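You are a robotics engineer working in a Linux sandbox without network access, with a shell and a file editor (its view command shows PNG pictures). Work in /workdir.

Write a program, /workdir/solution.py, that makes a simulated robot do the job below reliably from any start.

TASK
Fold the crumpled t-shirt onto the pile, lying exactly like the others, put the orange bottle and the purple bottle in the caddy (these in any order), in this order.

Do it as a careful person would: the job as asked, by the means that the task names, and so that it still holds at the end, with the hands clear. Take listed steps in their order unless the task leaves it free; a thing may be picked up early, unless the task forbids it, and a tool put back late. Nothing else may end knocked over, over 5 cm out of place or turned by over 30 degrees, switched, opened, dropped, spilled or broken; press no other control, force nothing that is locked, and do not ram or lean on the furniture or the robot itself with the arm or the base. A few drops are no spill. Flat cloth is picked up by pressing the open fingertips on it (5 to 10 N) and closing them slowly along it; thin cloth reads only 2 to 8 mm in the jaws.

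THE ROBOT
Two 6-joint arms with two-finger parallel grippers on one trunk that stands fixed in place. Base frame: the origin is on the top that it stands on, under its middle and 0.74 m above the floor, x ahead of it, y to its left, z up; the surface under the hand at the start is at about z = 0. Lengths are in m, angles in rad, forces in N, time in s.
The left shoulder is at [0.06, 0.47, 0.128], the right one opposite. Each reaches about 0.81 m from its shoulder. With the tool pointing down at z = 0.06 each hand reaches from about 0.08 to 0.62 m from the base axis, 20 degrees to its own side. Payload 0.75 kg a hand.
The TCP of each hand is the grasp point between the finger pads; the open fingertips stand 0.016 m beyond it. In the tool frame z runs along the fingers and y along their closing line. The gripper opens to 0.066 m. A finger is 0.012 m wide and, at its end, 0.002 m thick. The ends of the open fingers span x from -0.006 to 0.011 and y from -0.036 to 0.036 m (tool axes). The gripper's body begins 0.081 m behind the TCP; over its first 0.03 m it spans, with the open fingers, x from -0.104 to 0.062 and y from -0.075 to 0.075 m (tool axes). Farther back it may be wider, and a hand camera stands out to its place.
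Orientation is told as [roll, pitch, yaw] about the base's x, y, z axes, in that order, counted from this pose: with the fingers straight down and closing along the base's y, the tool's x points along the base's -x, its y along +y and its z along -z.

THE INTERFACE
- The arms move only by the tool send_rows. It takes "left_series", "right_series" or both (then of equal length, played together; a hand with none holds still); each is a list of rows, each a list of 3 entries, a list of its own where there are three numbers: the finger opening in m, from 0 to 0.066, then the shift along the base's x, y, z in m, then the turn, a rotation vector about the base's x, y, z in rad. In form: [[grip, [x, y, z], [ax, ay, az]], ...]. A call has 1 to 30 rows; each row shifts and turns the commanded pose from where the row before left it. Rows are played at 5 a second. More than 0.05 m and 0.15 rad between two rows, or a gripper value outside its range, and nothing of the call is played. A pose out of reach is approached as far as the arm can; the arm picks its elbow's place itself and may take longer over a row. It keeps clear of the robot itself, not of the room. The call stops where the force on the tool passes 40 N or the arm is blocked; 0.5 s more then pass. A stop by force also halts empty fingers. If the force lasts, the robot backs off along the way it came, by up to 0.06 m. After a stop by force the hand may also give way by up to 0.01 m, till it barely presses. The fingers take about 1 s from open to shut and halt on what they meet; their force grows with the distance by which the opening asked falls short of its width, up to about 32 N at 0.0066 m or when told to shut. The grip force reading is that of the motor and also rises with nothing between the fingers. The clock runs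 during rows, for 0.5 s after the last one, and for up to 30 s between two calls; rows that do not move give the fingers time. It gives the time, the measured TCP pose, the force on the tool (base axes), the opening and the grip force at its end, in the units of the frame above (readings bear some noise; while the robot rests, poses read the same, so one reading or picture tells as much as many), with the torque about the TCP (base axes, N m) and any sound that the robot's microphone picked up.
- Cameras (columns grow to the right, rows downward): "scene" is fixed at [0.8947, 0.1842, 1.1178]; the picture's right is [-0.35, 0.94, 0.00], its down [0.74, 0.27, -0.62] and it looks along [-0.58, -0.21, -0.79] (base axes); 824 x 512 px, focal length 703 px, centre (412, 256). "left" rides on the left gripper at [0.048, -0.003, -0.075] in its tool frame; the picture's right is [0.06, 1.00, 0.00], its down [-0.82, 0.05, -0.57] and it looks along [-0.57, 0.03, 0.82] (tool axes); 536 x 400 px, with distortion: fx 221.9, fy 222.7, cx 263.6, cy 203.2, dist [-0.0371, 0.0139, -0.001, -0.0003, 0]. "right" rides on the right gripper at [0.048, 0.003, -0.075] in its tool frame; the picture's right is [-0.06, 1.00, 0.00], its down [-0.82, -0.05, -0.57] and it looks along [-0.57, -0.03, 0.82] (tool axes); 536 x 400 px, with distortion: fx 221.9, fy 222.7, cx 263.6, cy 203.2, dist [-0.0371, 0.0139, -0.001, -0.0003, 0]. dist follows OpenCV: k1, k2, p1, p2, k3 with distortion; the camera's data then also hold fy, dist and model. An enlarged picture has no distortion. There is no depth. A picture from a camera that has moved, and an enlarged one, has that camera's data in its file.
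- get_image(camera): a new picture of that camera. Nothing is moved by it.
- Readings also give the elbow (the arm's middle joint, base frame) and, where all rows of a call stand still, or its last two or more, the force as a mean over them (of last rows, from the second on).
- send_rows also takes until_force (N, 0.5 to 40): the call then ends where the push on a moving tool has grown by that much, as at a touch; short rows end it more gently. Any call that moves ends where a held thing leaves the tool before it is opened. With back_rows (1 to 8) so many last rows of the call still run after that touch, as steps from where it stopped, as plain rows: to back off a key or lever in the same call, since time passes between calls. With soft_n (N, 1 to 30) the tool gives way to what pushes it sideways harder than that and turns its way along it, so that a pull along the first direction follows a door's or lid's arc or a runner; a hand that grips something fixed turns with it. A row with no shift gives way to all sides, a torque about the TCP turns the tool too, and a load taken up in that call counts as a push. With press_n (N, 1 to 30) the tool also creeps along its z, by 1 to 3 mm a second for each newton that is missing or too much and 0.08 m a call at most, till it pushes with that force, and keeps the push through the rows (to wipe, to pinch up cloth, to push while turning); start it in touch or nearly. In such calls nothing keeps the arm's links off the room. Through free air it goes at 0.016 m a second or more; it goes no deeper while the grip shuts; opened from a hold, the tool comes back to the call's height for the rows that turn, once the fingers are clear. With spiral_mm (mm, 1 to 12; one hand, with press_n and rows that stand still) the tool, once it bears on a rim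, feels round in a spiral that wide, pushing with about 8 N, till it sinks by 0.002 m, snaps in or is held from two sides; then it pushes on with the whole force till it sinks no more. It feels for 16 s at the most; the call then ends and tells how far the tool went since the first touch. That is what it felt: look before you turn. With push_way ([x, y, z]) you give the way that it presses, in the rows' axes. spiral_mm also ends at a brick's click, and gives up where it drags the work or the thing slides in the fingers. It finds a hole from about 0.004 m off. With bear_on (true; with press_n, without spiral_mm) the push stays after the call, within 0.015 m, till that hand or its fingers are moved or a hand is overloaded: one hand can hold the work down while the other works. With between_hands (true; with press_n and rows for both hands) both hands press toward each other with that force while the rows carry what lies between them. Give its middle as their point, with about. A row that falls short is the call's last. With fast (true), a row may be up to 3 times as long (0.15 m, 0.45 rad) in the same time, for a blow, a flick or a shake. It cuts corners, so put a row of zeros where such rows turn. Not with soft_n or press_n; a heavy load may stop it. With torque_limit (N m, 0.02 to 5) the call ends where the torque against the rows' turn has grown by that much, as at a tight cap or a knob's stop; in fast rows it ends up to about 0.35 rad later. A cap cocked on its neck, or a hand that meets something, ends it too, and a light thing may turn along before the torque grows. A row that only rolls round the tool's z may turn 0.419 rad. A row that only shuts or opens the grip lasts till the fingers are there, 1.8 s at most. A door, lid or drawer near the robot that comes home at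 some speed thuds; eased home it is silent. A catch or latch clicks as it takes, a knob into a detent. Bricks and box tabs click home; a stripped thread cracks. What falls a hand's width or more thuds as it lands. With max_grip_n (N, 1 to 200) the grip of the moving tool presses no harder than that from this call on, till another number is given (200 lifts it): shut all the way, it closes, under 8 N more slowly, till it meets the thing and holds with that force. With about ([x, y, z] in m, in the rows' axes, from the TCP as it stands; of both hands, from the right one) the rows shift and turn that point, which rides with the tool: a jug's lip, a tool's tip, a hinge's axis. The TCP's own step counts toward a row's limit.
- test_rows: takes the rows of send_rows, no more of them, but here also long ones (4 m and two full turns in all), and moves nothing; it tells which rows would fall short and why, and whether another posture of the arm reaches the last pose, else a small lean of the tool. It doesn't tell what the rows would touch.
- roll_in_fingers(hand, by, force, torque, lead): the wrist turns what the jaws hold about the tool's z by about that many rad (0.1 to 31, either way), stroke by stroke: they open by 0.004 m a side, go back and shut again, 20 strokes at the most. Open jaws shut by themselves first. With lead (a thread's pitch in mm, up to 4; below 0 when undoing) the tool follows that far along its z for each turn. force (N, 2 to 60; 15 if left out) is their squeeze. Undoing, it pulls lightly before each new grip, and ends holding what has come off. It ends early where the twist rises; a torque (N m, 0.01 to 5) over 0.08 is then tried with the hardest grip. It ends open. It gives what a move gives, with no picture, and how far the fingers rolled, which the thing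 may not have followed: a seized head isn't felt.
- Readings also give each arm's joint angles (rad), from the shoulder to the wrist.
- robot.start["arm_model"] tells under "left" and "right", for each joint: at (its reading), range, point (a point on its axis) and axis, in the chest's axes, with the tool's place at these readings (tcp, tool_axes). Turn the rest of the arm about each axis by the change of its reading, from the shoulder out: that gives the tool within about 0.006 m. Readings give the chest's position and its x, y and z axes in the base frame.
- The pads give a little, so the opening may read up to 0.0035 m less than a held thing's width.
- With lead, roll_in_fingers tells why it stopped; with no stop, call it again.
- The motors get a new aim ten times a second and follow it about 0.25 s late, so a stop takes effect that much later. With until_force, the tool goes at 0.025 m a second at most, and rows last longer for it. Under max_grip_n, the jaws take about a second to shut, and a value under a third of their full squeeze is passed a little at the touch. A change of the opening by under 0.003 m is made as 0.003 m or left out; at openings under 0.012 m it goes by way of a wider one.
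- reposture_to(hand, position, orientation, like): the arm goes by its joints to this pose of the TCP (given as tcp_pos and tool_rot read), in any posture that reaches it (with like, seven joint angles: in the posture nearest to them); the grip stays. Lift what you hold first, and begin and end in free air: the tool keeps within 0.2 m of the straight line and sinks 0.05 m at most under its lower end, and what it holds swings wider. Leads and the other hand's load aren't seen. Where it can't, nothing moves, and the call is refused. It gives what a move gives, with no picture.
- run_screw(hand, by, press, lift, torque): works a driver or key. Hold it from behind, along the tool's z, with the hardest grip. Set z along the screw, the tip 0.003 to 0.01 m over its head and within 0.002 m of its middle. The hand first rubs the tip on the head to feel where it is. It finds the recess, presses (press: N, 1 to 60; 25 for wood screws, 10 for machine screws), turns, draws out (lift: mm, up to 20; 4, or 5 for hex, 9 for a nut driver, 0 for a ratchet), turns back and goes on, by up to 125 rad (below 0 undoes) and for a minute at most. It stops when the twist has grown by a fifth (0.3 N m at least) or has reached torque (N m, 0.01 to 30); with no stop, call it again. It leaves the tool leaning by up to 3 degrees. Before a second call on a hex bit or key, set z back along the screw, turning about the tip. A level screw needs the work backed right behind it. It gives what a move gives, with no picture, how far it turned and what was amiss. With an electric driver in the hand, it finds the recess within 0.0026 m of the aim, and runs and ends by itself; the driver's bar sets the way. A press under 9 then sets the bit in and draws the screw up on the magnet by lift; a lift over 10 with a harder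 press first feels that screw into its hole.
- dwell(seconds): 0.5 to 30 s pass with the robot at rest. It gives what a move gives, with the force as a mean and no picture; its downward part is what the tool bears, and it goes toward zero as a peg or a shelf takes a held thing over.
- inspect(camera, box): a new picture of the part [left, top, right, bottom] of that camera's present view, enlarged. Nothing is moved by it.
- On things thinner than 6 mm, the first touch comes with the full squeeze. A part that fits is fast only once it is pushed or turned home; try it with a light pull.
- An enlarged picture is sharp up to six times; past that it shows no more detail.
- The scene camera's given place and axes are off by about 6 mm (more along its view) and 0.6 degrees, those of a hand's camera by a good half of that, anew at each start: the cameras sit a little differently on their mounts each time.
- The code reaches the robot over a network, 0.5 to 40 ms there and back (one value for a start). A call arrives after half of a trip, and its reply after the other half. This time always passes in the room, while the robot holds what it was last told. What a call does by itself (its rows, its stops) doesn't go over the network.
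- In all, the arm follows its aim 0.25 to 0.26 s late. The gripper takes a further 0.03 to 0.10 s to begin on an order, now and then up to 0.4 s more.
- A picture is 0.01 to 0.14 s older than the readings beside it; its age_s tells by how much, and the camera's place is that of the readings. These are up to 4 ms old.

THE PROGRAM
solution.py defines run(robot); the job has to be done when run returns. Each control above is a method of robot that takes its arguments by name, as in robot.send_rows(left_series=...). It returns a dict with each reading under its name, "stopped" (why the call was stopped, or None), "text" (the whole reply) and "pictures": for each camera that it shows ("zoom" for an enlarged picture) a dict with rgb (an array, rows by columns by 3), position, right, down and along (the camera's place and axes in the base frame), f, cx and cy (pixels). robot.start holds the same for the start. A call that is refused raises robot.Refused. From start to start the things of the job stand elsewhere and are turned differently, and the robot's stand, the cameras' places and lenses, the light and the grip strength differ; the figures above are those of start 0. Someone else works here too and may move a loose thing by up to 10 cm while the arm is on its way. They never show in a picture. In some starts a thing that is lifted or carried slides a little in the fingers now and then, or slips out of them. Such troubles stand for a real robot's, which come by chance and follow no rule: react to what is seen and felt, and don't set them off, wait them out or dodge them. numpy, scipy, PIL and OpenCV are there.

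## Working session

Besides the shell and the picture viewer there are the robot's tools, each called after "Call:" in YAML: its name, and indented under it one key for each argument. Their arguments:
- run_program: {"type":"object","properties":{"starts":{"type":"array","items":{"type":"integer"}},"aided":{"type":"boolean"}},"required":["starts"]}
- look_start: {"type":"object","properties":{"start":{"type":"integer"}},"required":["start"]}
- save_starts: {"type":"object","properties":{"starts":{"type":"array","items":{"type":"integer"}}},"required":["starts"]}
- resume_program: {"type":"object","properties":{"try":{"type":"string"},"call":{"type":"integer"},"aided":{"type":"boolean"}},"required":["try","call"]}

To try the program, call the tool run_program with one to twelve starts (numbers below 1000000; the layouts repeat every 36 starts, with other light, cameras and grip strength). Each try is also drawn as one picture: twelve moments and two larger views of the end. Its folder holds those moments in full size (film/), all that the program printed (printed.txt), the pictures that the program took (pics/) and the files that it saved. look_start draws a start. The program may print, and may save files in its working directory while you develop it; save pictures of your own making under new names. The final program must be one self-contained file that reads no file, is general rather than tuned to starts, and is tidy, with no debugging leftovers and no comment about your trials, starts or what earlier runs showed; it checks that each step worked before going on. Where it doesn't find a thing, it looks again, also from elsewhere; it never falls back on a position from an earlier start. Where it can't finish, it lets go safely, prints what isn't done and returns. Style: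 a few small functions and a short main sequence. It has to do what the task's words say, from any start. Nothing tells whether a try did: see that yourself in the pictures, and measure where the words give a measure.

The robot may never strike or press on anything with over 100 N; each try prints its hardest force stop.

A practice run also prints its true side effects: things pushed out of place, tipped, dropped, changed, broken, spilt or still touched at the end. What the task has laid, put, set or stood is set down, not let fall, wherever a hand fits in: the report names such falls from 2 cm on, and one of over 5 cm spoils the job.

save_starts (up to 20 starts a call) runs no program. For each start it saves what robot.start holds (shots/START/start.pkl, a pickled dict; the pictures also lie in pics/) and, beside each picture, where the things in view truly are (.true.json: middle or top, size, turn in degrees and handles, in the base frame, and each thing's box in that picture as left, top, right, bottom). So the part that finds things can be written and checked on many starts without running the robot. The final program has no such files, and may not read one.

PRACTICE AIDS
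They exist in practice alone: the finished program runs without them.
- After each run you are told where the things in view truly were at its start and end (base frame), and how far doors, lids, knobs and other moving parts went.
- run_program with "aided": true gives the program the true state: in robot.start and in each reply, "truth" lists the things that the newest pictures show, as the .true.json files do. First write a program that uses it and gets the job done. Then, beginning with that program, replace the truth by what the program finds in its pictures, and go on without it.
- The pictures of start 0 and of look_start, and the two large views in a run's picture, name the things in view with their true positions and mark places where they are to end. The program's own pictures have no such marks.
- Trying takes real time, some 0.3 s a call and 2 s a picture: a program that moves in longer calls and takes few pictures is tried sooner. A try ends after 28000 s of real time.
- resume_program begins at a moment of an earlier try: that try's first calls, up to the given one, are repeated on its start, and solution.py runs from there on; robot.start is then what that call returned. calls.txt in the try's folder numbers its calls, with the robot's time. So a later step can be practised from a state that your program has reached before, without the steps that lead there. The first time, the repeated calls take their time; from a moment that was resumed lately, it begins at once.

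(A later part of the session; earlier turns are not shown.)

Call:
run_program:
  starts: [0,2,3,6,7,9,10,19,21,25,29,31]
  aided: true

```text
start 0: the program ran to its end; ended at 15 s after 19 calls; force stops 0; side effects: none; picture: runs/029_start0/film.png
truly, at the start (base frame, m): painting t-shirt middle [0.289, 0.098, 0.032], its own corners (two of the hem, then the upper outer ends) [[0.367, 0.082, 0.001], [0.295, 0.093, 0.001], [0.267, 0.207, 0.001], [0.322, 0.009, 0.001]], the middle of its top edge [0.213, 0.142, 0.005], 21% lying open; orange bottle middle [0.415, -0.182, 0.044], turned 152.0 degrees; paint caddy top [0.241, -0.174, 0.004], turned 84.0 degrees; purple bottle middle [0.416, -0.314, 0.044], turned -143.0 degrees; caddy middle [0.241, -0.174, 0.02], turned 84.0 degrees
truly, at the end (base frame, m): painting t-shirt middle [0.289, 0.098, 0.032], its own corners (two of the hem, then the upper outer ends) [[0.367, 0.082, 0.001], [0.295, 0.093, 0.001], [0.267, 0.207, 0.001], [0.322, 0.009, 0.001]], the middle of its top edge [0.213, 0.142, 0.005], 21% lying open; orange bottle middle [0.415, -0.182, 0.044], turned 152.0 degrees; paint caddy top [0.241, -0.174, 0.004], turned 84.0 degrees; purple bottle middle [0.416, -0.314, 0.044], turned -143.0 degrees; caddy middle [0.241, -0.174, 0.02], turned 84.0 degrees
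[1] <module>.run t=1.1 w=1 | l [348  69 293] e[ 2 -2 -7] F[ 4 -6  4] g0.0661 | r [ 303 -180  300] e[0 0 0] F[-3 -4 -4] g0.0661 
[2] <module>.run t=3.8 w=4 | l [272 469 327] e[ 2 -1  7] F[3 0 2] g0.0661 | r [ 273 -297  321] e[3 3 1] F[3 3 3] g0.0661 
[5] <module>.run t=5.7 w=8 | l [358 380 209] e[-2  0  9] F[0 0 3] g0.0661 | r [ 360 -379  205] e[0 1 5] F[0 0 2] g0.0661 
[8] <module>.run t=7.7 w=12 | l [446 273 182] e[-4  3  2] F[-4  2 -1] g0.0661 | r [ 448 -172  179] e[-2 -2 -1] F[-4 -3 -3] g0.0661 
[11] <module>.run t=11.1 w=16 | l [320 273 288] e[ 0  3 -2] F[ 0  0 -2] g0.0661 | r [ 322 -110  288] e[ 2  0 -2] F[-3 -4 -4] g0.0661 
[14] <module>.run t=13.3 w=20 | l [168 252 206] e[-2  2  6] F[ 2 -3  2] g0.0661 | r [ 171 -150  199] e[ 1  0 -1] F[2 5 2] g0.0661 
[17] <module>.run t=15.0 w=23 | l [218 222 324] e[-2  2  4] F[-2  3 -4] g0.0661 | r [ 221 -100  319] e[ 1  0 -1] F[-2 -7 -4] g0.0661

start 2: the program ran to its end; ended at 15 s after 19 calls; force stops 0; side effects: none; picture: runs/029_start2/film.png
truly, at the start (base frame, m): painting t-shirt middle [0.261, 0.126, 0.032], its own corners (two of the hem, then the upper outer ends) [[0.34, 0.133, 0.001], [0.268, 0.122, 0.001], [0.207, 0.223, 0.001], [0.319, 0.051, 0.001]], the middle of its top edge [0.175, 0.145, 0.005], 21% lying open; orange bottle middle [0.436, -0.185, 0.044], turned 84.0 degrees; paint caddy top [0.263, -0.24, 0.004], turned -50.0 degrees; purple bottle middle [0.408, -0.296, 0.044], turned 133.0 degrees; caddy middle [0.263, -0.24, 0.02], turned -50.0 degrees
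truly, at the end (base frame, m): painting t-shirt middle [0.261, 0.126, 0.032], its own corners (two of the hem, then the upper outer ends) [[0.34, 0.133, 0.001], [0.268, 0.122, 0.001], [0.207, 0.223, 0.001], [0.319, 0.051, 0.001]], the middle of its top edge [0.175, 0.145, 0.005], 21% lying open; orange bottle middle [0.436, -0.185, 0.044], turned 84.0 degrees; paint caddy top [0.263, -0.24, 0.004], turned -50.0 degrees; purple bottle middle [0.408, -0.296, 0.044], turned 133.0 degrees; caddy middle [0.263, -0.24, 0.02], turned -50.0 degrees; folded t-shirt middle [0.313, 0.516, 0.039], turned 101.0 degrees; folded t-shirt middle [0.304, 0.507, 0.018], turned 99.0 degrees
[1] <module>.run t=1.2 w=1 | l [289  22 293] e[ 2 -3 -7] F[ 4 -8  4] g0.0659 | r [ 332 -313  298] e[-1  0 -2] F[-4 -2 -4] g0.0659 
[2] <module>.run t=3.9 w=4 | l [268 469 325] e[-2 -1  5] F[1 0 0] g0.0659 | r [ 273 -297  321] e[3 3 1] F[3 2 2] g0.0659 
[5] <module>.run t=5.7 w=8 | l [356 381 207] e[-4  1  7] F[0 1 1] g0.0659 | r [ 358 -380  204] e[-2  0  4] F[1 0 2] g0.0659 
[8] <module>.run t=7.7 w=12 | l [447 275 183] e[-3  5  3] F[-4  2 -2] g0.0659 | r [ 447 -172  174] e[-3 -2 -6] F[-5 -4 -2] g0.0659 
[11] <module>.run t=11.1 w=16 | l [321 270 288] e[ 1  0 -2] F[ 0  0 -1] g0.0659 | r [ 321 -112  286] e[ 1 -2 -4] F[-2 -4 -4] g0.0659 
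[14] <module>.run t=13.3 w=21 | l [170 253 208] e[0 3 8] F[ 2 -3  2] g0.0659 | r [ 170 -149  196] e[ 0  1 -4] F[1 4 3] g0.0659 
[17] <module>.run t=15.1 w=24 | l [220 222 325] e[0 2 5] F[-2  3 -4] g0.0659 | r [221 -99 316] e[ 1  1 -4] F[-3 -5 -6] g0.0659

start 3: the program ran to its end; ended at 15 s after 19 calls; force stops 0; side effects: none; picture: runs/029_start3/film.png
truly, at the start (base frame, m): painting t-shirt middle [0.359, 0.074, 0.032], its own corners (two of the hem, then the upper outer ends) [[0.438, 0.083, 0.001], [0.366, 0.072, 0.001], [0.304, 0.171, 0.001], [0.418, 0.001, 0.001]], the middle of its top edge [0.273, 0.093, 0.005], 21% lying open; orange bottle middle [0.437, -0.242, 0.044], turned 119.0 degrees; paint caddy top [0.258, -0.292, 0.004], turned 90.0 degrees; purple bottle middle [0.35, -0.348, 0.044], turned 19.0 degrees; caddy middle [0.258, -0.292, 0.02], turned 90.0 degrees
truly, at the end (base frame, m): painting t-shirt middle [0.359, 0.074, 0.032], its own corners (two of the hem, then the upper outer ends) [[0.438, 0.083, 0.001], [0.366, 0.072, 0.001], [0.304, 0.171, 0.001], [0.418, 0.001, 0.001]], the middle of its top edge [0.273, 0.093, 0.005], 21% lying open; orange bottle middle [0.437, -0.242, 0.044], turned 119.0 degrees; paint caddy top [0.258, -0.292, 0.004], turned 90.0 degrees; purple bottle middle [0.35, -0.348, 0.044], turned 19.0 degrees; caddy middle [0.258, -0.292, 0.02], turned 90.0 degrees; folded t-shirt middle [0.331, 0.502, 0.039], turned 111.0 degrees; folded t-shirt middle [0.324, 0.497, 0.018], turned 110.0 degrees
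[1] <module>.run t=1.2 w=1 | l [290   7 294] e[ 2 -3 -6] F[ 3 -8  5] g0.0659 | r [ 401 -414  299] e[-1  0 -1] F[-3 -1 -4] g0.0659 
[2] <module>.run t=4.1 w=4 | l [272 470 326] e[2 0 6] F[2 0 0] g0.0659 | r [ 273 -299  320] e[3 1 0] F[3 2 2] g0.0659 
[5] <module>.run t=5.9 w=7 | l [358 382 209] e[-2  2  9] F[0 0 3] g0.0659 | r [ 358 -380  205] e[-2  0  5] F[1 0 3] g0.0659 
[8] <module>.run t=7.9 w=12 | l [445 275 183] e[-5  5  3] F[-4  3 -1] g0.0659 | r [ 448 -171  177] e[-2 -1 -3] F[-5 -4 -2] g0.0659 
[11] <module>.run t=11.3 w=17 | l [321 273 289] e[ 1  3 -1] F[ 0  0 -3] g0.0659 | r [ 321 -111  285] e[ 1 -1 -5] F[-2 -3 -4] g0.0659 
[14] <module>.run t=13.5 w=21 | l [168 253 207] e[-2  3  7] F[ 2 -3  3] g0.0659 | r [ 170 -150  198] e[ 0  0 -2] F[2 4 2] g0.0659 
[17] <module>.run t=15.2 w=24 | l [218 222 325] e[-2  2  5] F[-2  2 -4] g0.0659 | r [ 219 -100  319] e[-1  0 -1] F[-2 -6 -4] g0.0659

start 6: the program ran to its end; ended at 15 s after 19 calls; force stops 0; side effects: none; picture: runs/029_start6/film.png
truly, at the start (base frame, m): painting t-shirt middle [0.239, 0.181, 0.032], its own corners (two of the hem, then the upper outer ends) [[0.318, 0.181, 0.001], [0.245, 0.177, 0.001], [0.195, 0.283, 0.001], [0.29, 0.101, 0.001]], the middle of its top edge [0.156, 0.208, 0.005], 21% lying open; orange bottle middle [0.361, -0.21, 0.044], turned -163.0 degrees; paint caddy top [0.229, -0.238, 0.004], turned 97.0 degrees; purple bottle middle [0.353, -0.302, 0.044], turned -3.0 degrees; caddy middle [0.229, -0.238, 0.02], turned 97.0 degrees
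truly, at the end (base frame, m): painting t-shirt middle [0.239, 0.181, 0.032], its own corners (two of the hem, then the upper outer ends) [[0.318, 0.181, 0.001], [0.245, 0.177, 0.001], [0.195, 0.283, 0.001], [0.29, 0.101, 0.001]], the middle of its top edge [0.156, 0.208, 0.005], 21% lying open; orange bottle middle [0.361, -0.21, 0.044], turned -163.0 degrees; paint caddy top [0.229, -0.238, 0.004], turned 97.0 degrees; purple bottle middle [0.353, -0.302, 0.044], turned -3.0 degrees; caddy middle [0.229, -0.238, 0.02], turned 97.0 degrees
[1] <module>.run t=1.1 w=1 | l [289  11 294] e[ 1 -3 -6] F[ 4 -8  6] g0.0659 | r [ 305 -286  300] e[2 2 0] F[3 2 3] g0.0659 
[2] <module>.run t=4.1 w=3 | l [274 469 327] e[ 4 -1  7] F[3 0 2] g0.0659 | r [ 272 -299  320] e[2 1 0] F[4 2 4] g0.0659 
[5] <module>.run t=5.9 w=6 | l [358 380 209] e[-2  0  9] F[ 2 -1  2] g0.0659 | r [ 357 -381  201] e[-3 -1  1] F[1 1 2] g0.0659 
[8] <module>.run t=7.8 w=9 | l [445 273 182] e[-5  3  2] F[-5  1 -2] g0.0659 | r [ 447 -173  176] e[-3 -3 -4] F[-4 -4 -2] g0.0659 
[11] <module>.run t=11.2 w=14 | l [321 272 288] e[ 1  2 -2] F[ 1  0 -3] g0.0659 | r [ 321 -111  283] e[ 1 -1 -7] F[-2 -4 -4] g0.0659 
[14] <module>.run t=13.4 w=17 | l [170 252 207] e[0 2 7] F[ 1 -3  2] g0.0659 | r [ 171 -150  197] e[ 1  0 -3] F[2 5 1] g0.0659 
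[17] <module>.run t=15.2 w=20 | l [219 221 326] e[-1  1  6] F[-2  3 -4] g0.0659 | r [ 217 -100  318] e[-3  0 -2] F[-2 -6 -6] g0.0659

start 7: the program ran to its end; ended at 15 s after 19 calls; force stops 0; side effects: none; picture: runs/029_start7/film.png
truly, at the start (base frame, m): painting t-shirt middle [0.247, 0.173, 0.032], its own corners (two of the hem, then the upper outer ends) [[0.326, 0.173, 0.001], [0.253, 0.169, 0.001], [0.203, 0.275, 0.001], [0.297, 0.093, 0.001]], the middle of its top edge [0.164, 0.2, 0.005], 21% lying open; orange bottle middle [0.402, -0.144, 0.044], turned -3.0 degrees; paint caddy top [0.252, -0.222, 0.004], turned 96.0 degrees; purple bottle middle [0.437, -0.265, 0.044], turned 177.0 degrees; caddy middle [0.252, -0.222, 0.02], turned 96.0 degrees
truly, at the end (base frame, m): painting t-shirt middle [0.247, 0.173, 0.032], its own corners (two of the hem, then the upper outer ends) [[0.326, 0.173, 0.001], [0.253, 0.169, 0.001], [0.203, 0.275, 0.001], [0.297, 0.093, 0.001]], the middle of its top edge [0.164, 0.2, 0.005], 21% lying open; orange bottle middle [0.402, -0.144, 0.044], turned -3.0 degrees; paint caddy top [0.252, -0.222, 0.004], turned 96.0 degrees; purple bottle middle [0.437, -0.265, 0.044], turned 177.0 degrees; caddy middle [0.252, -0.222, 0.02], turned 96.0 degrees
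[1] <module>.run t=1.2 w=1 | l [352  44 293] e[ 2 -3 -7] F[ 5 -7  4] g0.066 | r [ 327 -259  300] e[-1  0  0] F[-4 -2 -4] g0.066 
[2] <module>.run t=3.9 w=3 | l [272 473 327] e[2 3 7] F[3 0 3] g0.066 | r [ 274 -299  321] e[4 1 1] F[3 4 4] g0.066 
[5] <module>.run t=5.6 w=6 | l [356 383 208] e[-4  3  8] F[0 0 2] g0.066 | r [ 361 -380  205] e[1 0 5] F[-1  0  1] g0.066 
[8] <module>.run t=7.6 w=10 | l [444 273 184] e[-6  3  4] F[-4  2 -1] g0.066 | r [ 451 -170  176] e[ 1  0 -4] F[-5 -4 -2] g0.066 
[11] <module>.run t=10.9 w=15 | l [321 272 290] e[1 2 0] F[ 0  0 -2] g0.066 | r [ 322 -112  287] e[ 2 -2 -3] F[-4 -4 -4] g0.066 
[14] <module>.run t=13.1 w=18 | l [169 252 208] e[-1  2  8] F[ 1 -3  2] g0.066 | r [ 170 -151  197] e[ 0 -1 -3] F[2 4 2] g0.066 
[17] <module>.run t=14.8 w=21 | l [219 221 325] e[-1  1  5] F[-2  2 -3] g0.066 | r [ 221 -100  319] e[ 1  0 -1] F[-2 -6 -6] g0.066

start 9: the program ran to its end; ended at 16 s after 19 calls; force stops 0; side effects: none; picture: runs/029_start9/film.png
truly, at the start (base frame, m): painting t-shirt middle [0.367, 0.071, 0.032], its own corners (two of the hem, then the upper outer ends) [[0.442, 0.099, 0.001], [0.375, 0.07, 0.001], [0.29, 0.152, 0.001], [0.443, 0.014, 0.001]], the middle of its top edge [0.28, 0.068, 0.005], 20% lying open; orange bottle middle [0.437, -0.28, 0.044], turned 154.0 degrees; paint caddy top [0.255, -0.269, 0.004], turned 130.0 degrees; purple bottle middle [0.432, -0.368, 0.044], turned 93.0 degrees; caddy middle [0.255, -0.269, 0.02], turned 130.0 degrees
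truly, at the end (base frame, m): painting t-shirt middle [0.367, 0.071, 0.032], its own corners (two of the hem, then the upper outer ends) [[0.442, 0.099, 0.001], [0.375, 0.07, 0.001], [0.29, 0.152, 0.001], [0.443, 0.014, 0.001]], the middle of its top edge [0.28, 0.068, 0.005], 20% lying open; orange bottle middle [0.437, -0.28, 0.044], turned 154.0 degrees; paint caddy top [0.255, -0.269, 0.004], turned 130.0 degrees; purple bottle middle [0.432, -0.368, 0.044], turned 93.0 degrees; caddy middle [0.255, -0.269, 0.02], turned 130.0 degrees; folded t-shirt middle [0.31, 0.427, 0.039], turned 81.0 degrees; folded t-shirt middle [0.303, 0.432, 0.018], turned 79.0 degrees; shirt board middle [0.306, 0.424, 0.004], turned 80.0 degrees
[1] <module>.run t=1.2 w=1 | l [289   8 293] e[ 1 -2 -7] F[ 3 -8  5] g0.066 | r [ 325 -340  300] e[1 0 0] F[2 2 3] g0.066 
[2] <module>.run t=4.1 w=5 | l [272 469 326] e[ 2 -1  6] F[1 0 0] g0.066 | r [ 272 -299  316] e[ 2  1 -4] F[ 0  0 -2] g0.066 
[5] <module>.run t=6.0 w=8 | l [358 382 209] e[-2  2  9] F[0 0 2] g0.066 | r [ 359 -380  202] e[-1  0  2] F[1 1 2] g0.066 
[8] <module>.run t=8.0 w=12 | l [446 273 183] e[-4  3  3] F[-4  2 -2] g0.066 | r [ 447 -172  177] e[-3 -2 -3] F[-5 -4 -1] g0.066 
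[11] <module>.run t=11.4 w=17 | l [322 272 289] e[ 2  2 -1] F[ 1 -1 -1] g0.066 | r [ 321 -111  283] e[ 1 -1 -7] F[-1 -1 -2] g0.066 
[14] <module>.run t=13.6 w=21 | l [170 252 207] e[0 2 7] F[ 1 -2  1] g0.066 | r [ 169 -150  196] e[-1  0 -4] F[2 4 2] g0.066 
[17] <module>.run t=15.4 w=25 | l [218 221 325] e[-2  1  5] F[-1  3 -3] g0.066 | r [ 220 -101  318] e[ 0 -1 -2] F[-1 -5 -5] g0.066

start 10: the program ran to its end; ended at 15 s after 19 calls; force stops 0; side effects: none; picture: runs/029_start10/film.png
truly, at the start (base frame, m): painting t-shirt middle [0.348, 0.175, 0.032], its own corners (two of the hem, then the upper outer ends) [[0.419, 0.212, 0.001], [0.356, 0.175, 0.001], [0.262, 0.246, 0.001], [0.43, 0.128, 0.001]], the middle of its top edge [0.262, 0.162, 0.005], 21% lying open; orange bottle middle [0.442, -0.206, 0.044], turned 46.0 degrees; paint caddy top [0.269, -0.187, 0.004], turned 123.0 degrees; purple bottle middle [0.426, -0.299, 0.044], turned -87.0 degrees; caddy middle [0.269, -0.187, 0.02], turned 123.0 degrees
truly, at the end (base frame, m): painting t-shirt middle [0.348, 0.175, 0.032], its own corners (two of the hem, then the upper outer ends) [[0.419, 0.212, 0.001], [0.356, 0.175, 0.001], [0.262, 0.246, 0.001], [0.43, 0.128, 0.001]], the middle of its top edge [0.262, 0.162, 0.005], 21% lying open; orange bottle middle [0.442, -0.206, 0.044], turned 46.0 degrees; paint caddy top [0.269, -0.187, 0.004], turned 123.0 degrees; purple bottle middle [0.426, -0.299, 0.044], turned -87.0 degrees; caddy middle [0.269, -0.187, 0.02], turned 123.0 degrees
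[1] <module>.run t=1.2 w=1 | l [348  62 290] e[  2  -2 -10] F[ 0 -1 -2] g0.066 | r [ 282 -213  299] e[-1 -1 -1] F[-4 -3 -3] g0.066 
[2] <module>.run t=3.9 w=3 | l [271 469 327] e[ 1 -1  7] F[ 3 -1  2] g0.066 | r [ 274 -296  320] e[4 4 0] F[3 3 3] g0.066 
[5] <module>.run t=5.7 w=7 | l [358 381 207] e[-2  1  7] F[0 0 2] g0.066 | r [ 362 -382  206] e[ 2 -2  6] F[0 1 2] g0.066 
[8] <module>.run t=7.7 w=11 | l [446 273 181] e[-4  3  1] F[-4  3 -2] g0.066 | r [ 448 -170  180] e[-2  0  0] F[-5 -4 -2] g0.066 
[11] <module>.run t=11.1 w=16 | l [320 271 289] e[ 0  1 -1] F[ 1  0 -2] g0.066 | r [ 320 -109  288] e[ 0  1 -2] F[-4 -4 -4] g0.066 
[14] <module>.run t=13.3 w=20 | l [168 248 207] e[-2 -2  7] F[ 2 -3  3] g0.066 | r [ 169 -150  199] e[-1  0 -1] F[1 4 2] g0.066 
[17] <module>.run t=15.1 w=24 | l [219 220 327] e[-1  0  7] F[-2  3 -4] g0.066 | r [ 219 -100  320] e[-1  0  0] F[-2 -4 -4] g0.066

start 19: the program ran to its end; ended at 15 s after 19 calls; force stops 0; side effects: none; picture: runs/029_start19/film.png
truly, at the start (base frame, m): painting t-shirt middle [0.249, 0.207, 0.032], its own corners (two of the hem, then the upper outer ends) [[0.328, 0.196, 0.001], [0.255, 0.203, 0.001], [0.221, 0.315, 0.001], [0.288, 0.121, 0.001]], the middle of its top edge [0.171, 0.246, 0.005], 21% lying open; orange bottle middle [0.404, -0.176, 0.044], turned 72.0 degrees; paint caddy top [0.255, -0.255, 0.004], turned 85.0 degrees; purple bottle middle [0.358, -0.305, 0.044], turned -131.0 degrees; caddy middle [0.255, -0.255, 0.02], turned 85.0 degrees
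truly, at the end (base frame, m): painting t-shirt middle [0.249, 0.207, 0.032], its own corners (two of the hem, then the upper outer ends) [[0.328, 0.196, 0.001], [0.255, 0.203, 0.001], [0.221, 0.315, 0.001], [0.288, 0.121, 0.001]], the middle of its top edge [0.171, 0.246, 0.005], 21% lying open; orange bottle middle [0.404, -0.176, 0.044], turned 72.0 degrees; paint caddy top [0.255, -0.255, 0.004], turned 85.0 degrees; purple bottle middle [0.358, -0.305, 0.044], turned -131.0 degrees; caddy middle [0.255, -0.255, 0.02], turned 85.0 degrees
[1] <module>.run t=1.1 w=1 | l [289  15 295] e[ 2 -2 -5] F[ 5 -8  5] g0.066 | r [ 380 -260  299] e[-1  0 -1] F[-4 -3 -4] g0.066 
[2] <module>.run t=4.1 w=4 | l [271 468 324] e[ 1 -2  4] F[ 2  0 -1] g0.066 | r [ 273 -300  321] e[3 0 1] F[3 2 2] g0.066 
[5] <module>.run t=5.8 w=7 | l [357 381 205] e[-3  1  5] F[0 1 2] g0.066 | r [ 359 -383  205] e[-1 -3  5] F[1 0 2] g0.066 
[8] <module>.run t=7.8 w=10 | l [446 271 182] e[-4  1  2] F[-4  2  0] g0.066 | r [ 446 -171  180] e[-4 -1  0] F[-5 -3 -2] g0.066 
[11] <module>.run t=11.1 w=15 | l [321 271 289] e[ 1  1 -1] F[ 1 -1 -3] g0.066 | r [ 321 -110  288] e[ 1  0 -2] F[-3 -4 -2] g0.066 
[14] <module>.run t=13.3 w=18 | l [169 252 206] e[-1  2  6] F[ 2 -4  2] g0.066 | r [ 169 -149  200] e[-1  1  0] F[1 4 2] g0.066 
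[17] <module>.run t=15.1 w=21 | l [220 221 325] e[0 1 5] F[-2  3 -3] g0.066 | r [219 -99 321] e[-1  1  1] F[-3 -5 -5] g0.066

start 21: the program ran to its end; ended at 15 s after 19 calls; force stops 0; side effects: none; picture: runs/029_start21/film.png
truly, at the start (base frame, m): painting t-shirt middle [0.284, 0.189, 0.032], its own corners (two of the hem, then the upper outer ends) [[0.363, 0.178, 0.001], [0.29, 0.185, 0.001], [0.255, 0.297, 0.001], [0.323, 0.103, 0.001]], the middle of its top edge [0.206, 0.228, 0.005], 21% lying open; orange bottle middle [0.424, -0.135, 0.044], turned 98.0 degrees; paint caddy top [0.301, -0.24, 0.004], turned -107.0 degrees; purple bottle middle [0.426, -0.317, 0.044], turned -68.0 degrees; caddy middle [0.301, -0.24, 0.02], turned -107.0 degrees
truly, at the end (base frame, m): painting t-shirt middle [0.284, 0.189, 0.032], its own corners (two of the hem, then the upper outer ends) [[0.363, 0.178, 0.001], [0.29, 0.185, 0.001], [0.255, 0.297, 0.001], [0.323, 0.103, 0.001]], the middle of its top edge [0.206, 0.228, 0.005], 21% lying open; orange bottle middle [0.424, -0.135, 0.044], turned 98.0 degrees; paint caddy top [0.301, -0.24, 0.004], turned -107.0 degrees; purple bottle middle [0.426, -0.317, 0.044], turned -68.0 degrees; caddy middle [0.301, -0.24, 0.02], turned -107.0 degrees
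[1] <module>.run t=1.2 w=1 | l [286  47 292] e[ 2 -2 -8] F[ 3 -7  4] g0.0661 | r [ 277 -219  300] e[-1  0  0] F[-2 -4 -4] g0.0661 
[2] <module>.run t=3.9 w=4 | l [272 471 326] e[2 1 6] F[ 1  0 -1] g0.0661 | r [ 273 -296  320] e[3 4 0] F[3 3 3] g0.0661 
[5] <module>.run t=5.6 w=7 | l [358 383 208] e[-2  3  8] F[-1  0  2] g0.0661 | r [ 359 -381  204] e[-1 -1  4] F[1 0 2] g0.0661 
[8] <module>.run t=7.6 w=10 | l [444 274 182] e[-6  4  2] F[-5  3 -2] g0.0661 | r [ 447 -172  178] e[-3 -2 -2] F[-5 -5 -2] g0.0661 
[11] <module>.run t=11.0 w=15 | l [321 272 288] e[ 1  2 -2] F[ 0  0 -4] g0.0661 | r [ 320 -111  287] e[ 0 -1 -3] F[-3 -4 -4] g0.0661 
[14] <module>.run t=13.1 w=19 | l [169 252 205] e[-1  2  5] F[ 1 -2  3] g0.0661 | r [ 170 -149  197] e[ 0  1 -3] F[2 5 2] g0.0661 
[17] <module>.run t=14.9 w=22 | l [219 223 323] e[-1  3  3] F[-2  3 -4] g0.0661 | r [220 -99 319] e[ 0  1 -1] F[-3 -6 -5] g0.0661

start 25: the program ran to its end; ended at 16 s after 19 calls; force stops 0; side effects: none; picture: runs/029_start25/film.png
truly, at the start (base frame, m): painting t-shirt middle [0.14, 0.128, 0.032], its own corners (two of the hem, then the upper outer ends) [[0.212, 0.161, 0.001], [0.147, 0.128, 0.001], [0.058, 0.203, 0.001], [0.219, 0.076, 0.001]], the middle of its top edge [0.053, 0.119, 0.005], 20% lying open; orange bottle middle [0.336, -0.13, 0.044], turned -177.0 degrees; paint caddy top [0.132, -0.25, 0.004], turned 97.0 degrees; purple bottle middle [0.279, -0.255, 0.044], turned 136.0 degrees; caddy middle [0.132, -0.25, 0.02], turned 97.0 degrees
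truly, at the end (base frame, m): painting t-shirt middle [0.14, 0.128, 0.032], its own corners (two of the hem, then the upper outer ends) [[0.212, 0.161, 0.001], [0.147, 0.128, 0.001], [0.058, 0.203, 0.001], [0.219, 0.076, 0.001]], the middle of its top edge [0.053, 0.119, 0.005], 20% lying open; orange bottle middle [0.336, -0.13, 0.044], turned -177.0 degrees; paint caddy top [0.132, -0.25, 0.004], turned 97.0 degrees; purple bottle middle [0.279, -0.255, 0.044], turned 136.0 degrees; caddy middle [0.132, -0.25, 0.02], turned 97.0 degrees; folded t-shirt middle [0.303, 0.536, 0.039], turned 98.0 degrees
[1] <module>.run t=1.2 w=1 | l [289  19 294] e[ 1 -3 -6] F[  4 -10   6] g0.0659 | r [ 337 -247  299] e[-1  0 -1] F[-4 -2 -4] g0.0659 
[2] <module>.run t=4.2 w=4 | l [273 470 327] e[3 0 7] F[2 0 2] g0.0659 | r [ 272 -299  322] e[2 1 2] F[3 2 4] g0.0659 
[5] <module>.run t=6.1 w=7 | l [359 382 209] e[-1  2  9] F[0 0 3] g0.0659 | r [ 359 -381  205] e[-1 -1  5] F[1 0 2] g0.0659 
[8] <module>.run t=8.2 w=10 | l [445 273 183] e[-5  3  3] F[-4  1 -2] g0.0659 | r [ 447 -172  177] e[-3 -2 -3] F[-5 -5 -2] g0.0659 
[11] <module>.run t=11.6 w=15 | l [322 273 288] e[ 2  3 -2] F[ 1 -1 -2] g0.0659 | r [ 321 -111  287] e[ 1 -1 -3] F[-4 -4 -4] g0.0659 
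[14] <module>.run t=13.9 w=19 | l [170 252 207] e[0 2 7] F[ 2 -4  2] g0.0659 | r [ 170 -148  199] e[ 0  2 -1] F[2 4 2] g0.0659 
[17] <module>.run t=15.7 w=22 | l [219 222 324] e[-1  2  4] F[-2  2 -5] g0.0659 | r [ 220 -100  319] e[ 0  0 -1] F[-2 -4 -4] g0.0659

start 29: the program ran to its end; ended at 15 s after 19 calls; force stops 0; side effects: none; picture: runs/029_start29/film.png
truly, at the start (base frame, m): painting t-shirt middle [0.237, 0.206, 0.032], its own corners (two of the hem, then the upper outer ends) [[0.312, 0.235, 0.001], [0.245, 0.205, 0.001], [0.159, 0.285, 0.001], [0.314, 0.15, 0.001]], the middle of its top edge [0.15, 0.202, 0.005], 21% lying open; orange bottle middle [0.407, -0.131, 0.044], turned 167.0 degrees; paint caddy top [0.223, -0.268, 0.004], turned 37.0 degrees; purple bottle middle [0.384, -0.272, 0.044], turned 92.0 degrees; caddy middle [0.223, -0.268, 0.02], turned 37.0 degrees
truly, at the end (base frame, m): painting t-shirt middle [0.237, 0.206, 0.032], its own corners (two of the hem, then the upper outer ends) [[0.312, 0.235, 0.001], [0.245, 0.205, 0.001], [0.159, 0.285, 0.001], [0.314, 0.15, 0.001]], the middle of its top edge [0.15, 0.202, 0.005], 21% lying open; orange bottle middle [0.407, -0.131, 0.044], turned 167.0 degrees; paint caddy top [0.223, -0.268, 0.004], turned 37.0 degrees; purple bottle middle [0.384, -0.272, 0.044], turned 92.0 degrees; caddy middle [0.223, -0.268, 0.02], turned 37.0 degrees
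[1] <module>.run t=1.3 w=1 | l [352  44 294] e[ 2 -2 -6] F[ 5 -7  3] g0.0661 | r [ 301 -184  300] e[ 0 -1  0] F[-4 -4 -4] g0.0661 
[2] <module>.run t=4.0 w=4 | l [272 469 329] e[ 2 -1  9] F[3 0 3] g0.0661 | r [ 273 -297  321] e[3 3 1] F[3 4 2] g0.0661 
[5] <module>.run t=5.8 w=7 | l [358 381 209] e[-2  1  9] F[1 0 3] g0.0661 | r [ 359 -380  206] e[-1  0  6] F[1 0 3] g0.0661 
[8] <module>.run t=7.8 w=11 | l [446 273 183] e[-4  3  3] F[-3  1  0] g0.0661 | r [ 447 -171  177] e[-3 -1 -3] F[-4 -5 -3] g0.0661 
[11] <module>.run t=11.2 w=15 | l [322 271 289] e[ 2  1 -1] F[ 1  0 -3] g0.0661 | r [ 321 -112  286] e[ 1 -2 -4] F[-4 -4 -4] g0.0661 
[14] <module>.run t=13.5 w=19 | l [170 251 206] e[0 1 6] F[ 1 -5  2] g0.0661 | r [ 170 -150  199] e[ 0  0 -1] F[1 5 2] g0.0661 
[17] <module>.run t=15.3 w=22 | l [218 221 325] e[-2  1  5] F[-2  2 -4] g0.0661 | r [ 219 -100  319] e[-1  0 -1] F[-3 -7 -6] g0.0661

start 31: the program ran to its end; ended at 15 s after 19 calls; force stops 0; side effects: none; picture: runs/029_start31/film.png
truly, at the start (base frame, m): painting t-shirt middle [0.299, 0.202, 0.032], its own corners (two of the hem, then the upper outer ends) [[0.375, 0.177, 0.001], [0.304, 0.197, 0.001], [0.29, 0.313, 0.001], [0.322, 0.11, 0.001]], the middle of its top edge [0.229, 0.255, 0.005], 21% lying open; orange bottle middle [0.412, -0.141, 0.044], turned -180.0 degrees; paint caddy top [0.279, -0.194, 0.004], turned -103.0 degrees; purple bottle middle [0.432, -0.292, 0.044], turned 49.0 degrees; caddy middle [0.279, -0.194, 0.02], turned -103.0 degrees
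truly, at the end (base frame, m): painting t-shirt middle [0.299, 0.202, 0.032], its own corners (two of the hem, then the upper outer ends) [[0.375, 0.177, 0.001], [0.304, 0.197, 0.001], [0.29, 0.313, 0.001], [0.322, 0.11, 0.001]], the middle of its top edge [0.229, 0.255, 0.005], 21% lying open; orange bottle middle [0.412, -0.141, 0.044], turned -180.0 degrees; paint caddy top [0.279, -0.194, 0.004], turned -103.0 degrees; purple bottle middle [0.432, -0.292, 0.044], turned 49.0 degrees; caddy middle [0.279, -0.194, 0.02], turned -103.0 degrees
[1] <module>.run t=0.9 w=1 | l [347  67 289] e[  1  -2 -11] F[ 0 -1 -1] g0.066 | r [ 272 -762  300] e[-1  1  0] F[-3  3 -4] g0.066 
[2] <module>.run t=3.9 w=3 | l [274 470 326] e[4 0 6] F[ 3 -1  2] g0.066 | r [ 270 -300  320] e[0 0 0] F[-2 -2 -4] g0.066 
[5] <module>.run t=5.6 w=6 | l [359 381 207] e[-1  1  7] F[0 0 2] g0.066 | r [ 360 -380  204] e[0 0 4] F[1 0 3] g0.066 
[8] <module>.run t=7.5 w=9 | l [446 272 182] e[-4  2  2] F[-4  3 -2] g0.066 | r [ 447 -172  177] e[-3 -2 -3] F[-5 -4 -2] g0.066 
[11] <module>.run t=10.9 w=14 | l [322 271 288] e[ 2  1 -2] F[ 2 -1 -3] g0.066 | r [ 323 -110  285] e[ 3  0 -5] F[-2 -2 -2] g0.066 
[14] <module>.run t=13.0 w=17 | l [169 250 205] e[-1  0  5] F[ 2 -3  1] g0.066 | r [ 171 -149  198] e[ 1  1 -2] F[2 4 2] g0.066 
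[17] <module>.run t=14.7 w=20 | l [218 221 325] e[-2  1  5] F[-2  3 -4] g0.066 | r [220 -99 320] e[0 1 0] F[-4 -5 -5] g0.066
```

```bash
cd /workdir; ls runs | tail -13; df -h . | tail -1
```

```text
028_start1
029_start0
029_start10
029_start19
029_start2
029_start21
029_start25
029_start29
029_start3
029_start31
029_start6
029_start7
029_start9
/dev/vda        252G  2.1G   80G   3% /
```

```bash
cd /workdir && ls && ls dev src && cat mk2.sh && cat src/a_arms.py
```

```text
__pycache__
dev
last.sh
ltop.sh
mk.sh
mk2.sh
pics
runs
shots
show.sh
solution.py
src
start0
tools_starts.py
view
dev:
acts.py
ba.py
base.py
cal.py
caltest.py
camerr.py
colstat.py
devlayer.py
e1.py
e10.py
e11.py
e12.py
e13.py
e14.py
e15.py
e16.py
e17.py
e18.py
e19.py
e2.py
e20.py
e21.py
e22.py
e23.py
e24.py
e3.py
e4.py
e5.py
e6.py
e7.py
e8.py
e9.py
hi.py
lay.py
mont.py
p2.py
p3.py
t1.py
t2.py
top.py
vis.py

src:
a_arms.py
b_vision.py
#!/bin/bash
cd /workdir; cat src/*.py dev/devlayer.py "$@" > solution.py; python3 -m py_compile solution.py && date
"""Fold the crumpled t-shirt onto the pile, then stand the two bottles in the caddy.

All places are in the base frame, in metres; angles given to tool() are in degrees.
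"""
import cv2
import numpy as np
from scipy.ndimage import binary_fill_holes
from scipy.optimize import least_squares
from scipy.spatial.transform import Rotation

SIDE = {"left": 1, "right": -1}
SHOULDER = {hand: np.array([0.06, 0.47 * side, 0.128]) for hand, side in SIDE.items()}
UPPER_ARM, FOREARM, WRIST, TIP = 0.3058, 0.3, 0.2, 0.016
OPEN = 0.066
DOWN = np.diag([-1.0, 1.0, -1.0])
UP = np.array([0.0, 0.0, 1.0])


class Failed(Exception):
    """A step did not work and could not be put right."""


# ---------------------------------------------------------------- geometry

def vec(*values):
    return np.array(values, float)


def unit(v):
    return np.asarray(v, float) / np.linalg.norm(v)


def at(point, z):
    return vec(point[0], point[1], z)


def bearing(v):
    return np.degrees(np.arctan2(v[1], v[0]))


def direction(degrees):
    return vec(np.cos(np.radians(degrees)), np.sin(np.radians(degrees)))


def turn(rotation_vector):
    return Rotation.from_rotvec(rotation_vector).as_matrix()


def turn_between(first, second):
    return Rotation.from_matrix(second @ first.T).as_rotvec()


def tilt(lean, toward):
    return turn(np.radians(lean) * at(direction(toward - 90), 0))


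def tool(heading=0.0, lean=0.0, toward=None):
    """Fingers down, closing across `heading`, then leaning to point `toward` a bearing."""
    return tilt(lean, heading if toward is None else toward) @ turn(np.radians(heading) * UP) @ DOWN


def forearm(hand, tcp, axes):
    """Wrist centre, forearm direction and the reach that is left over."""
    wrist = tcp - WRIST * axes[:, 2]
    span = wrist - SHOULDER[hand]
    length, radius = np.linalg.norm(span), np.hypot(*span[:2])
    bend = (FOREARM ** 2 + length ** 2 - UPPER_ARM ** 2) / (2 * FOREARM * length)
    slope = np.arctan2(span[2], radius) - np.arccos(np.clip(bend, -1, 1))
    return wrist, at(span[:2] / radius * np.cos(slope), np.sin(slope)), UPPER_ARM + FOREARM - length


def reachable(hand, tip, axes):
    """`axes`, leaning away from the shoulder just as far as the arm needs to get to `tip`."""
    for lean in np.arange(0, 85, 0.5):
        leaning = tilt(lean, bearing(tip - SHOULDER[hand])) @ axes
        _, along, spare = forearm(hand, tip - TIP * leaning[:, 2], leaning)
        if spare > 0.02 and along @ leaning[:, 2] > np.cos(2.05):
            break
    return leaning


def deflect(hand, tcp, axes, offsets):
    """Where the tool is when the six joints stand `offsets` off their readings."""
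    wrist, along, _ = forearm(hand, tcp, axes)
    across = unit(np.cross(UP, wrist - SHOULDER[hand]))
    joints = [(SHOULDER[hand], UP), (SHOULDER[hand], across), (wrist - FOREARM * along, across),
              (wrist, along), (wrist, unit(np.cross(along, axes[:, 2]))), (wrist, axes[:, 2])]
    rotation, shift = np.eye(3), np.zeros(3)
    for (point, axis), offset in zip(joints, offsets):
        step = turn(axis * offset)
        shift = shift + rotation @ (point - step @ point)
        rotation = rotation @ step
    return rotation @ tcp + shift, rotation @ axes


# ---------------------------------------------------------------- the arms

class Arms:
    """Moves the fingertips to absolute poses, allowing for the calibrated joint offsets."""

    def __init__(self, robot):
        self.robot = robot
        self.reply = robot.start
        self.errors = {hand: np.zeros(12) for hand in SIDE}
        self.lens = {}
        self.sent = {hand: self.reading(hand) for hand in SIDE}
        self.grip = {hand: OPEN for hand in SIDE}
        self.goal = {hand: self.fingertips(hand, *self.sent[hand]) for hand in SIDE}

    def reading(self, hand):
        axes = Rotation.from_euler("xyz", self.reply[hand + "_tool_rot"]).as_matrix() @ DOWN
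        return np.array(self.reply[hand + "_tcp_pos"]), axes

    def fingertips(self, hand, tcp, axes):
        tcp, axes = deflect(hand, tcp, axes, self.errors[hand][:6])
        return tcp + TIP * axes[:, 2], axes

    def tip(self, hand):
        return self.fingertips(hand, *self.reading(hand))[0]

    def lag(self, hand):
        """How far the fingertips are from where they were sent."""
        return self.tip(hand) - self.goal[hand][0]

    def width(self, hand):
        return self.reply[hand + "_gripper_width"]

    def leg(self, stop, step):
        """Rows from the commanded poses to `stop`, which maps hands to (tip, axes, grip); None keeps."""
        legs = {}
        for hand in SIDE:
            tip, axes, grip = (*stop.get(hand, ()), None, None, None)[:3]
            start = self.fingertips(hand, *self.sent[hand])
            end = start
            if tip is not None or axes is not None:
                self.goal[hand] = tuple(old if new is None else new for old, new in zip(self.goal[hand], (tip, axes)))
                end = self.goal[hand][0], reachable(hand, *self.goal[hand])
            legs[hand] = (*start, end[0] - start[0], turn_between(start[1], end[1]),
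                          self.grip[hand], self.grip[hand] if grip is None else grip)
        count = max(max(np.linalg.norm(leg[2]) / step, np.linalg.norm(leg[3]) / 0.13) for leg in legs.values())
        count = max(int(np.ceil(count - 1e-6)), 1)
        rows = {hand: [] for hand in SIDE}
        for hand, (tip, axes, shift, rotation, grip, self.grip[hand]) in legs.items():
            for part in np.arange(1, count + 1) / count:
                pose = self.sent[hand]
                if shift.any():
                    now = turn(rotation * part) @ axes
                    pose = self.motor_pose(hand, tip + shift * part - TIP * now[:, 2], now)
                rows[hand].append([float(np.clip(grip + (self.grip[hand] - grip) * part, 0, OPEN)),
                                   (pose[0] - self.sent[hand][0]).tolist(),
                                   turn_between(self.sent[hand][1], pose[1]).tolist()])
                self.sent[hand] = pose
        return rows

    def motor_pose(self, hand, tcp, axes):
        """The pose to command so that the tool truly gets to (tcp, axes)."""
        pose = tcp, axes
        for _ in range(4):
            true = deflect(hand, *pose, self.errors[hand][:6])
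            pose = pose[0] + tcp - true[0], turn(turn_between(true[1], axes)) @ pose[1]
        return pose

    def move(self, *stops, step=0.045, **options):
        """Goes through the stops in turn; tells whether all of the way was made."""
        hands = [hand for hand in SIDE if any(hand in stop for stop in stops)]
        legs = [self.leg(stop, step) for stop in stops]
        rows = {hand: [row for leg in legs for row in leg[hand]] for hand in hands}
        for first in range(0, len(rows[hands[0]]), 30):
            self.reply = self.robot.send_rows(**{hand + "_series": rows[hand][first:first + 30] for hand in hands},
                                              **options)
            if self.reply["stopped"] or any("out of reach" in key for key in self.reply):
                for hand in hands:
                    self.sent[hand] = self.reading(hand)
                return False
        return True
```

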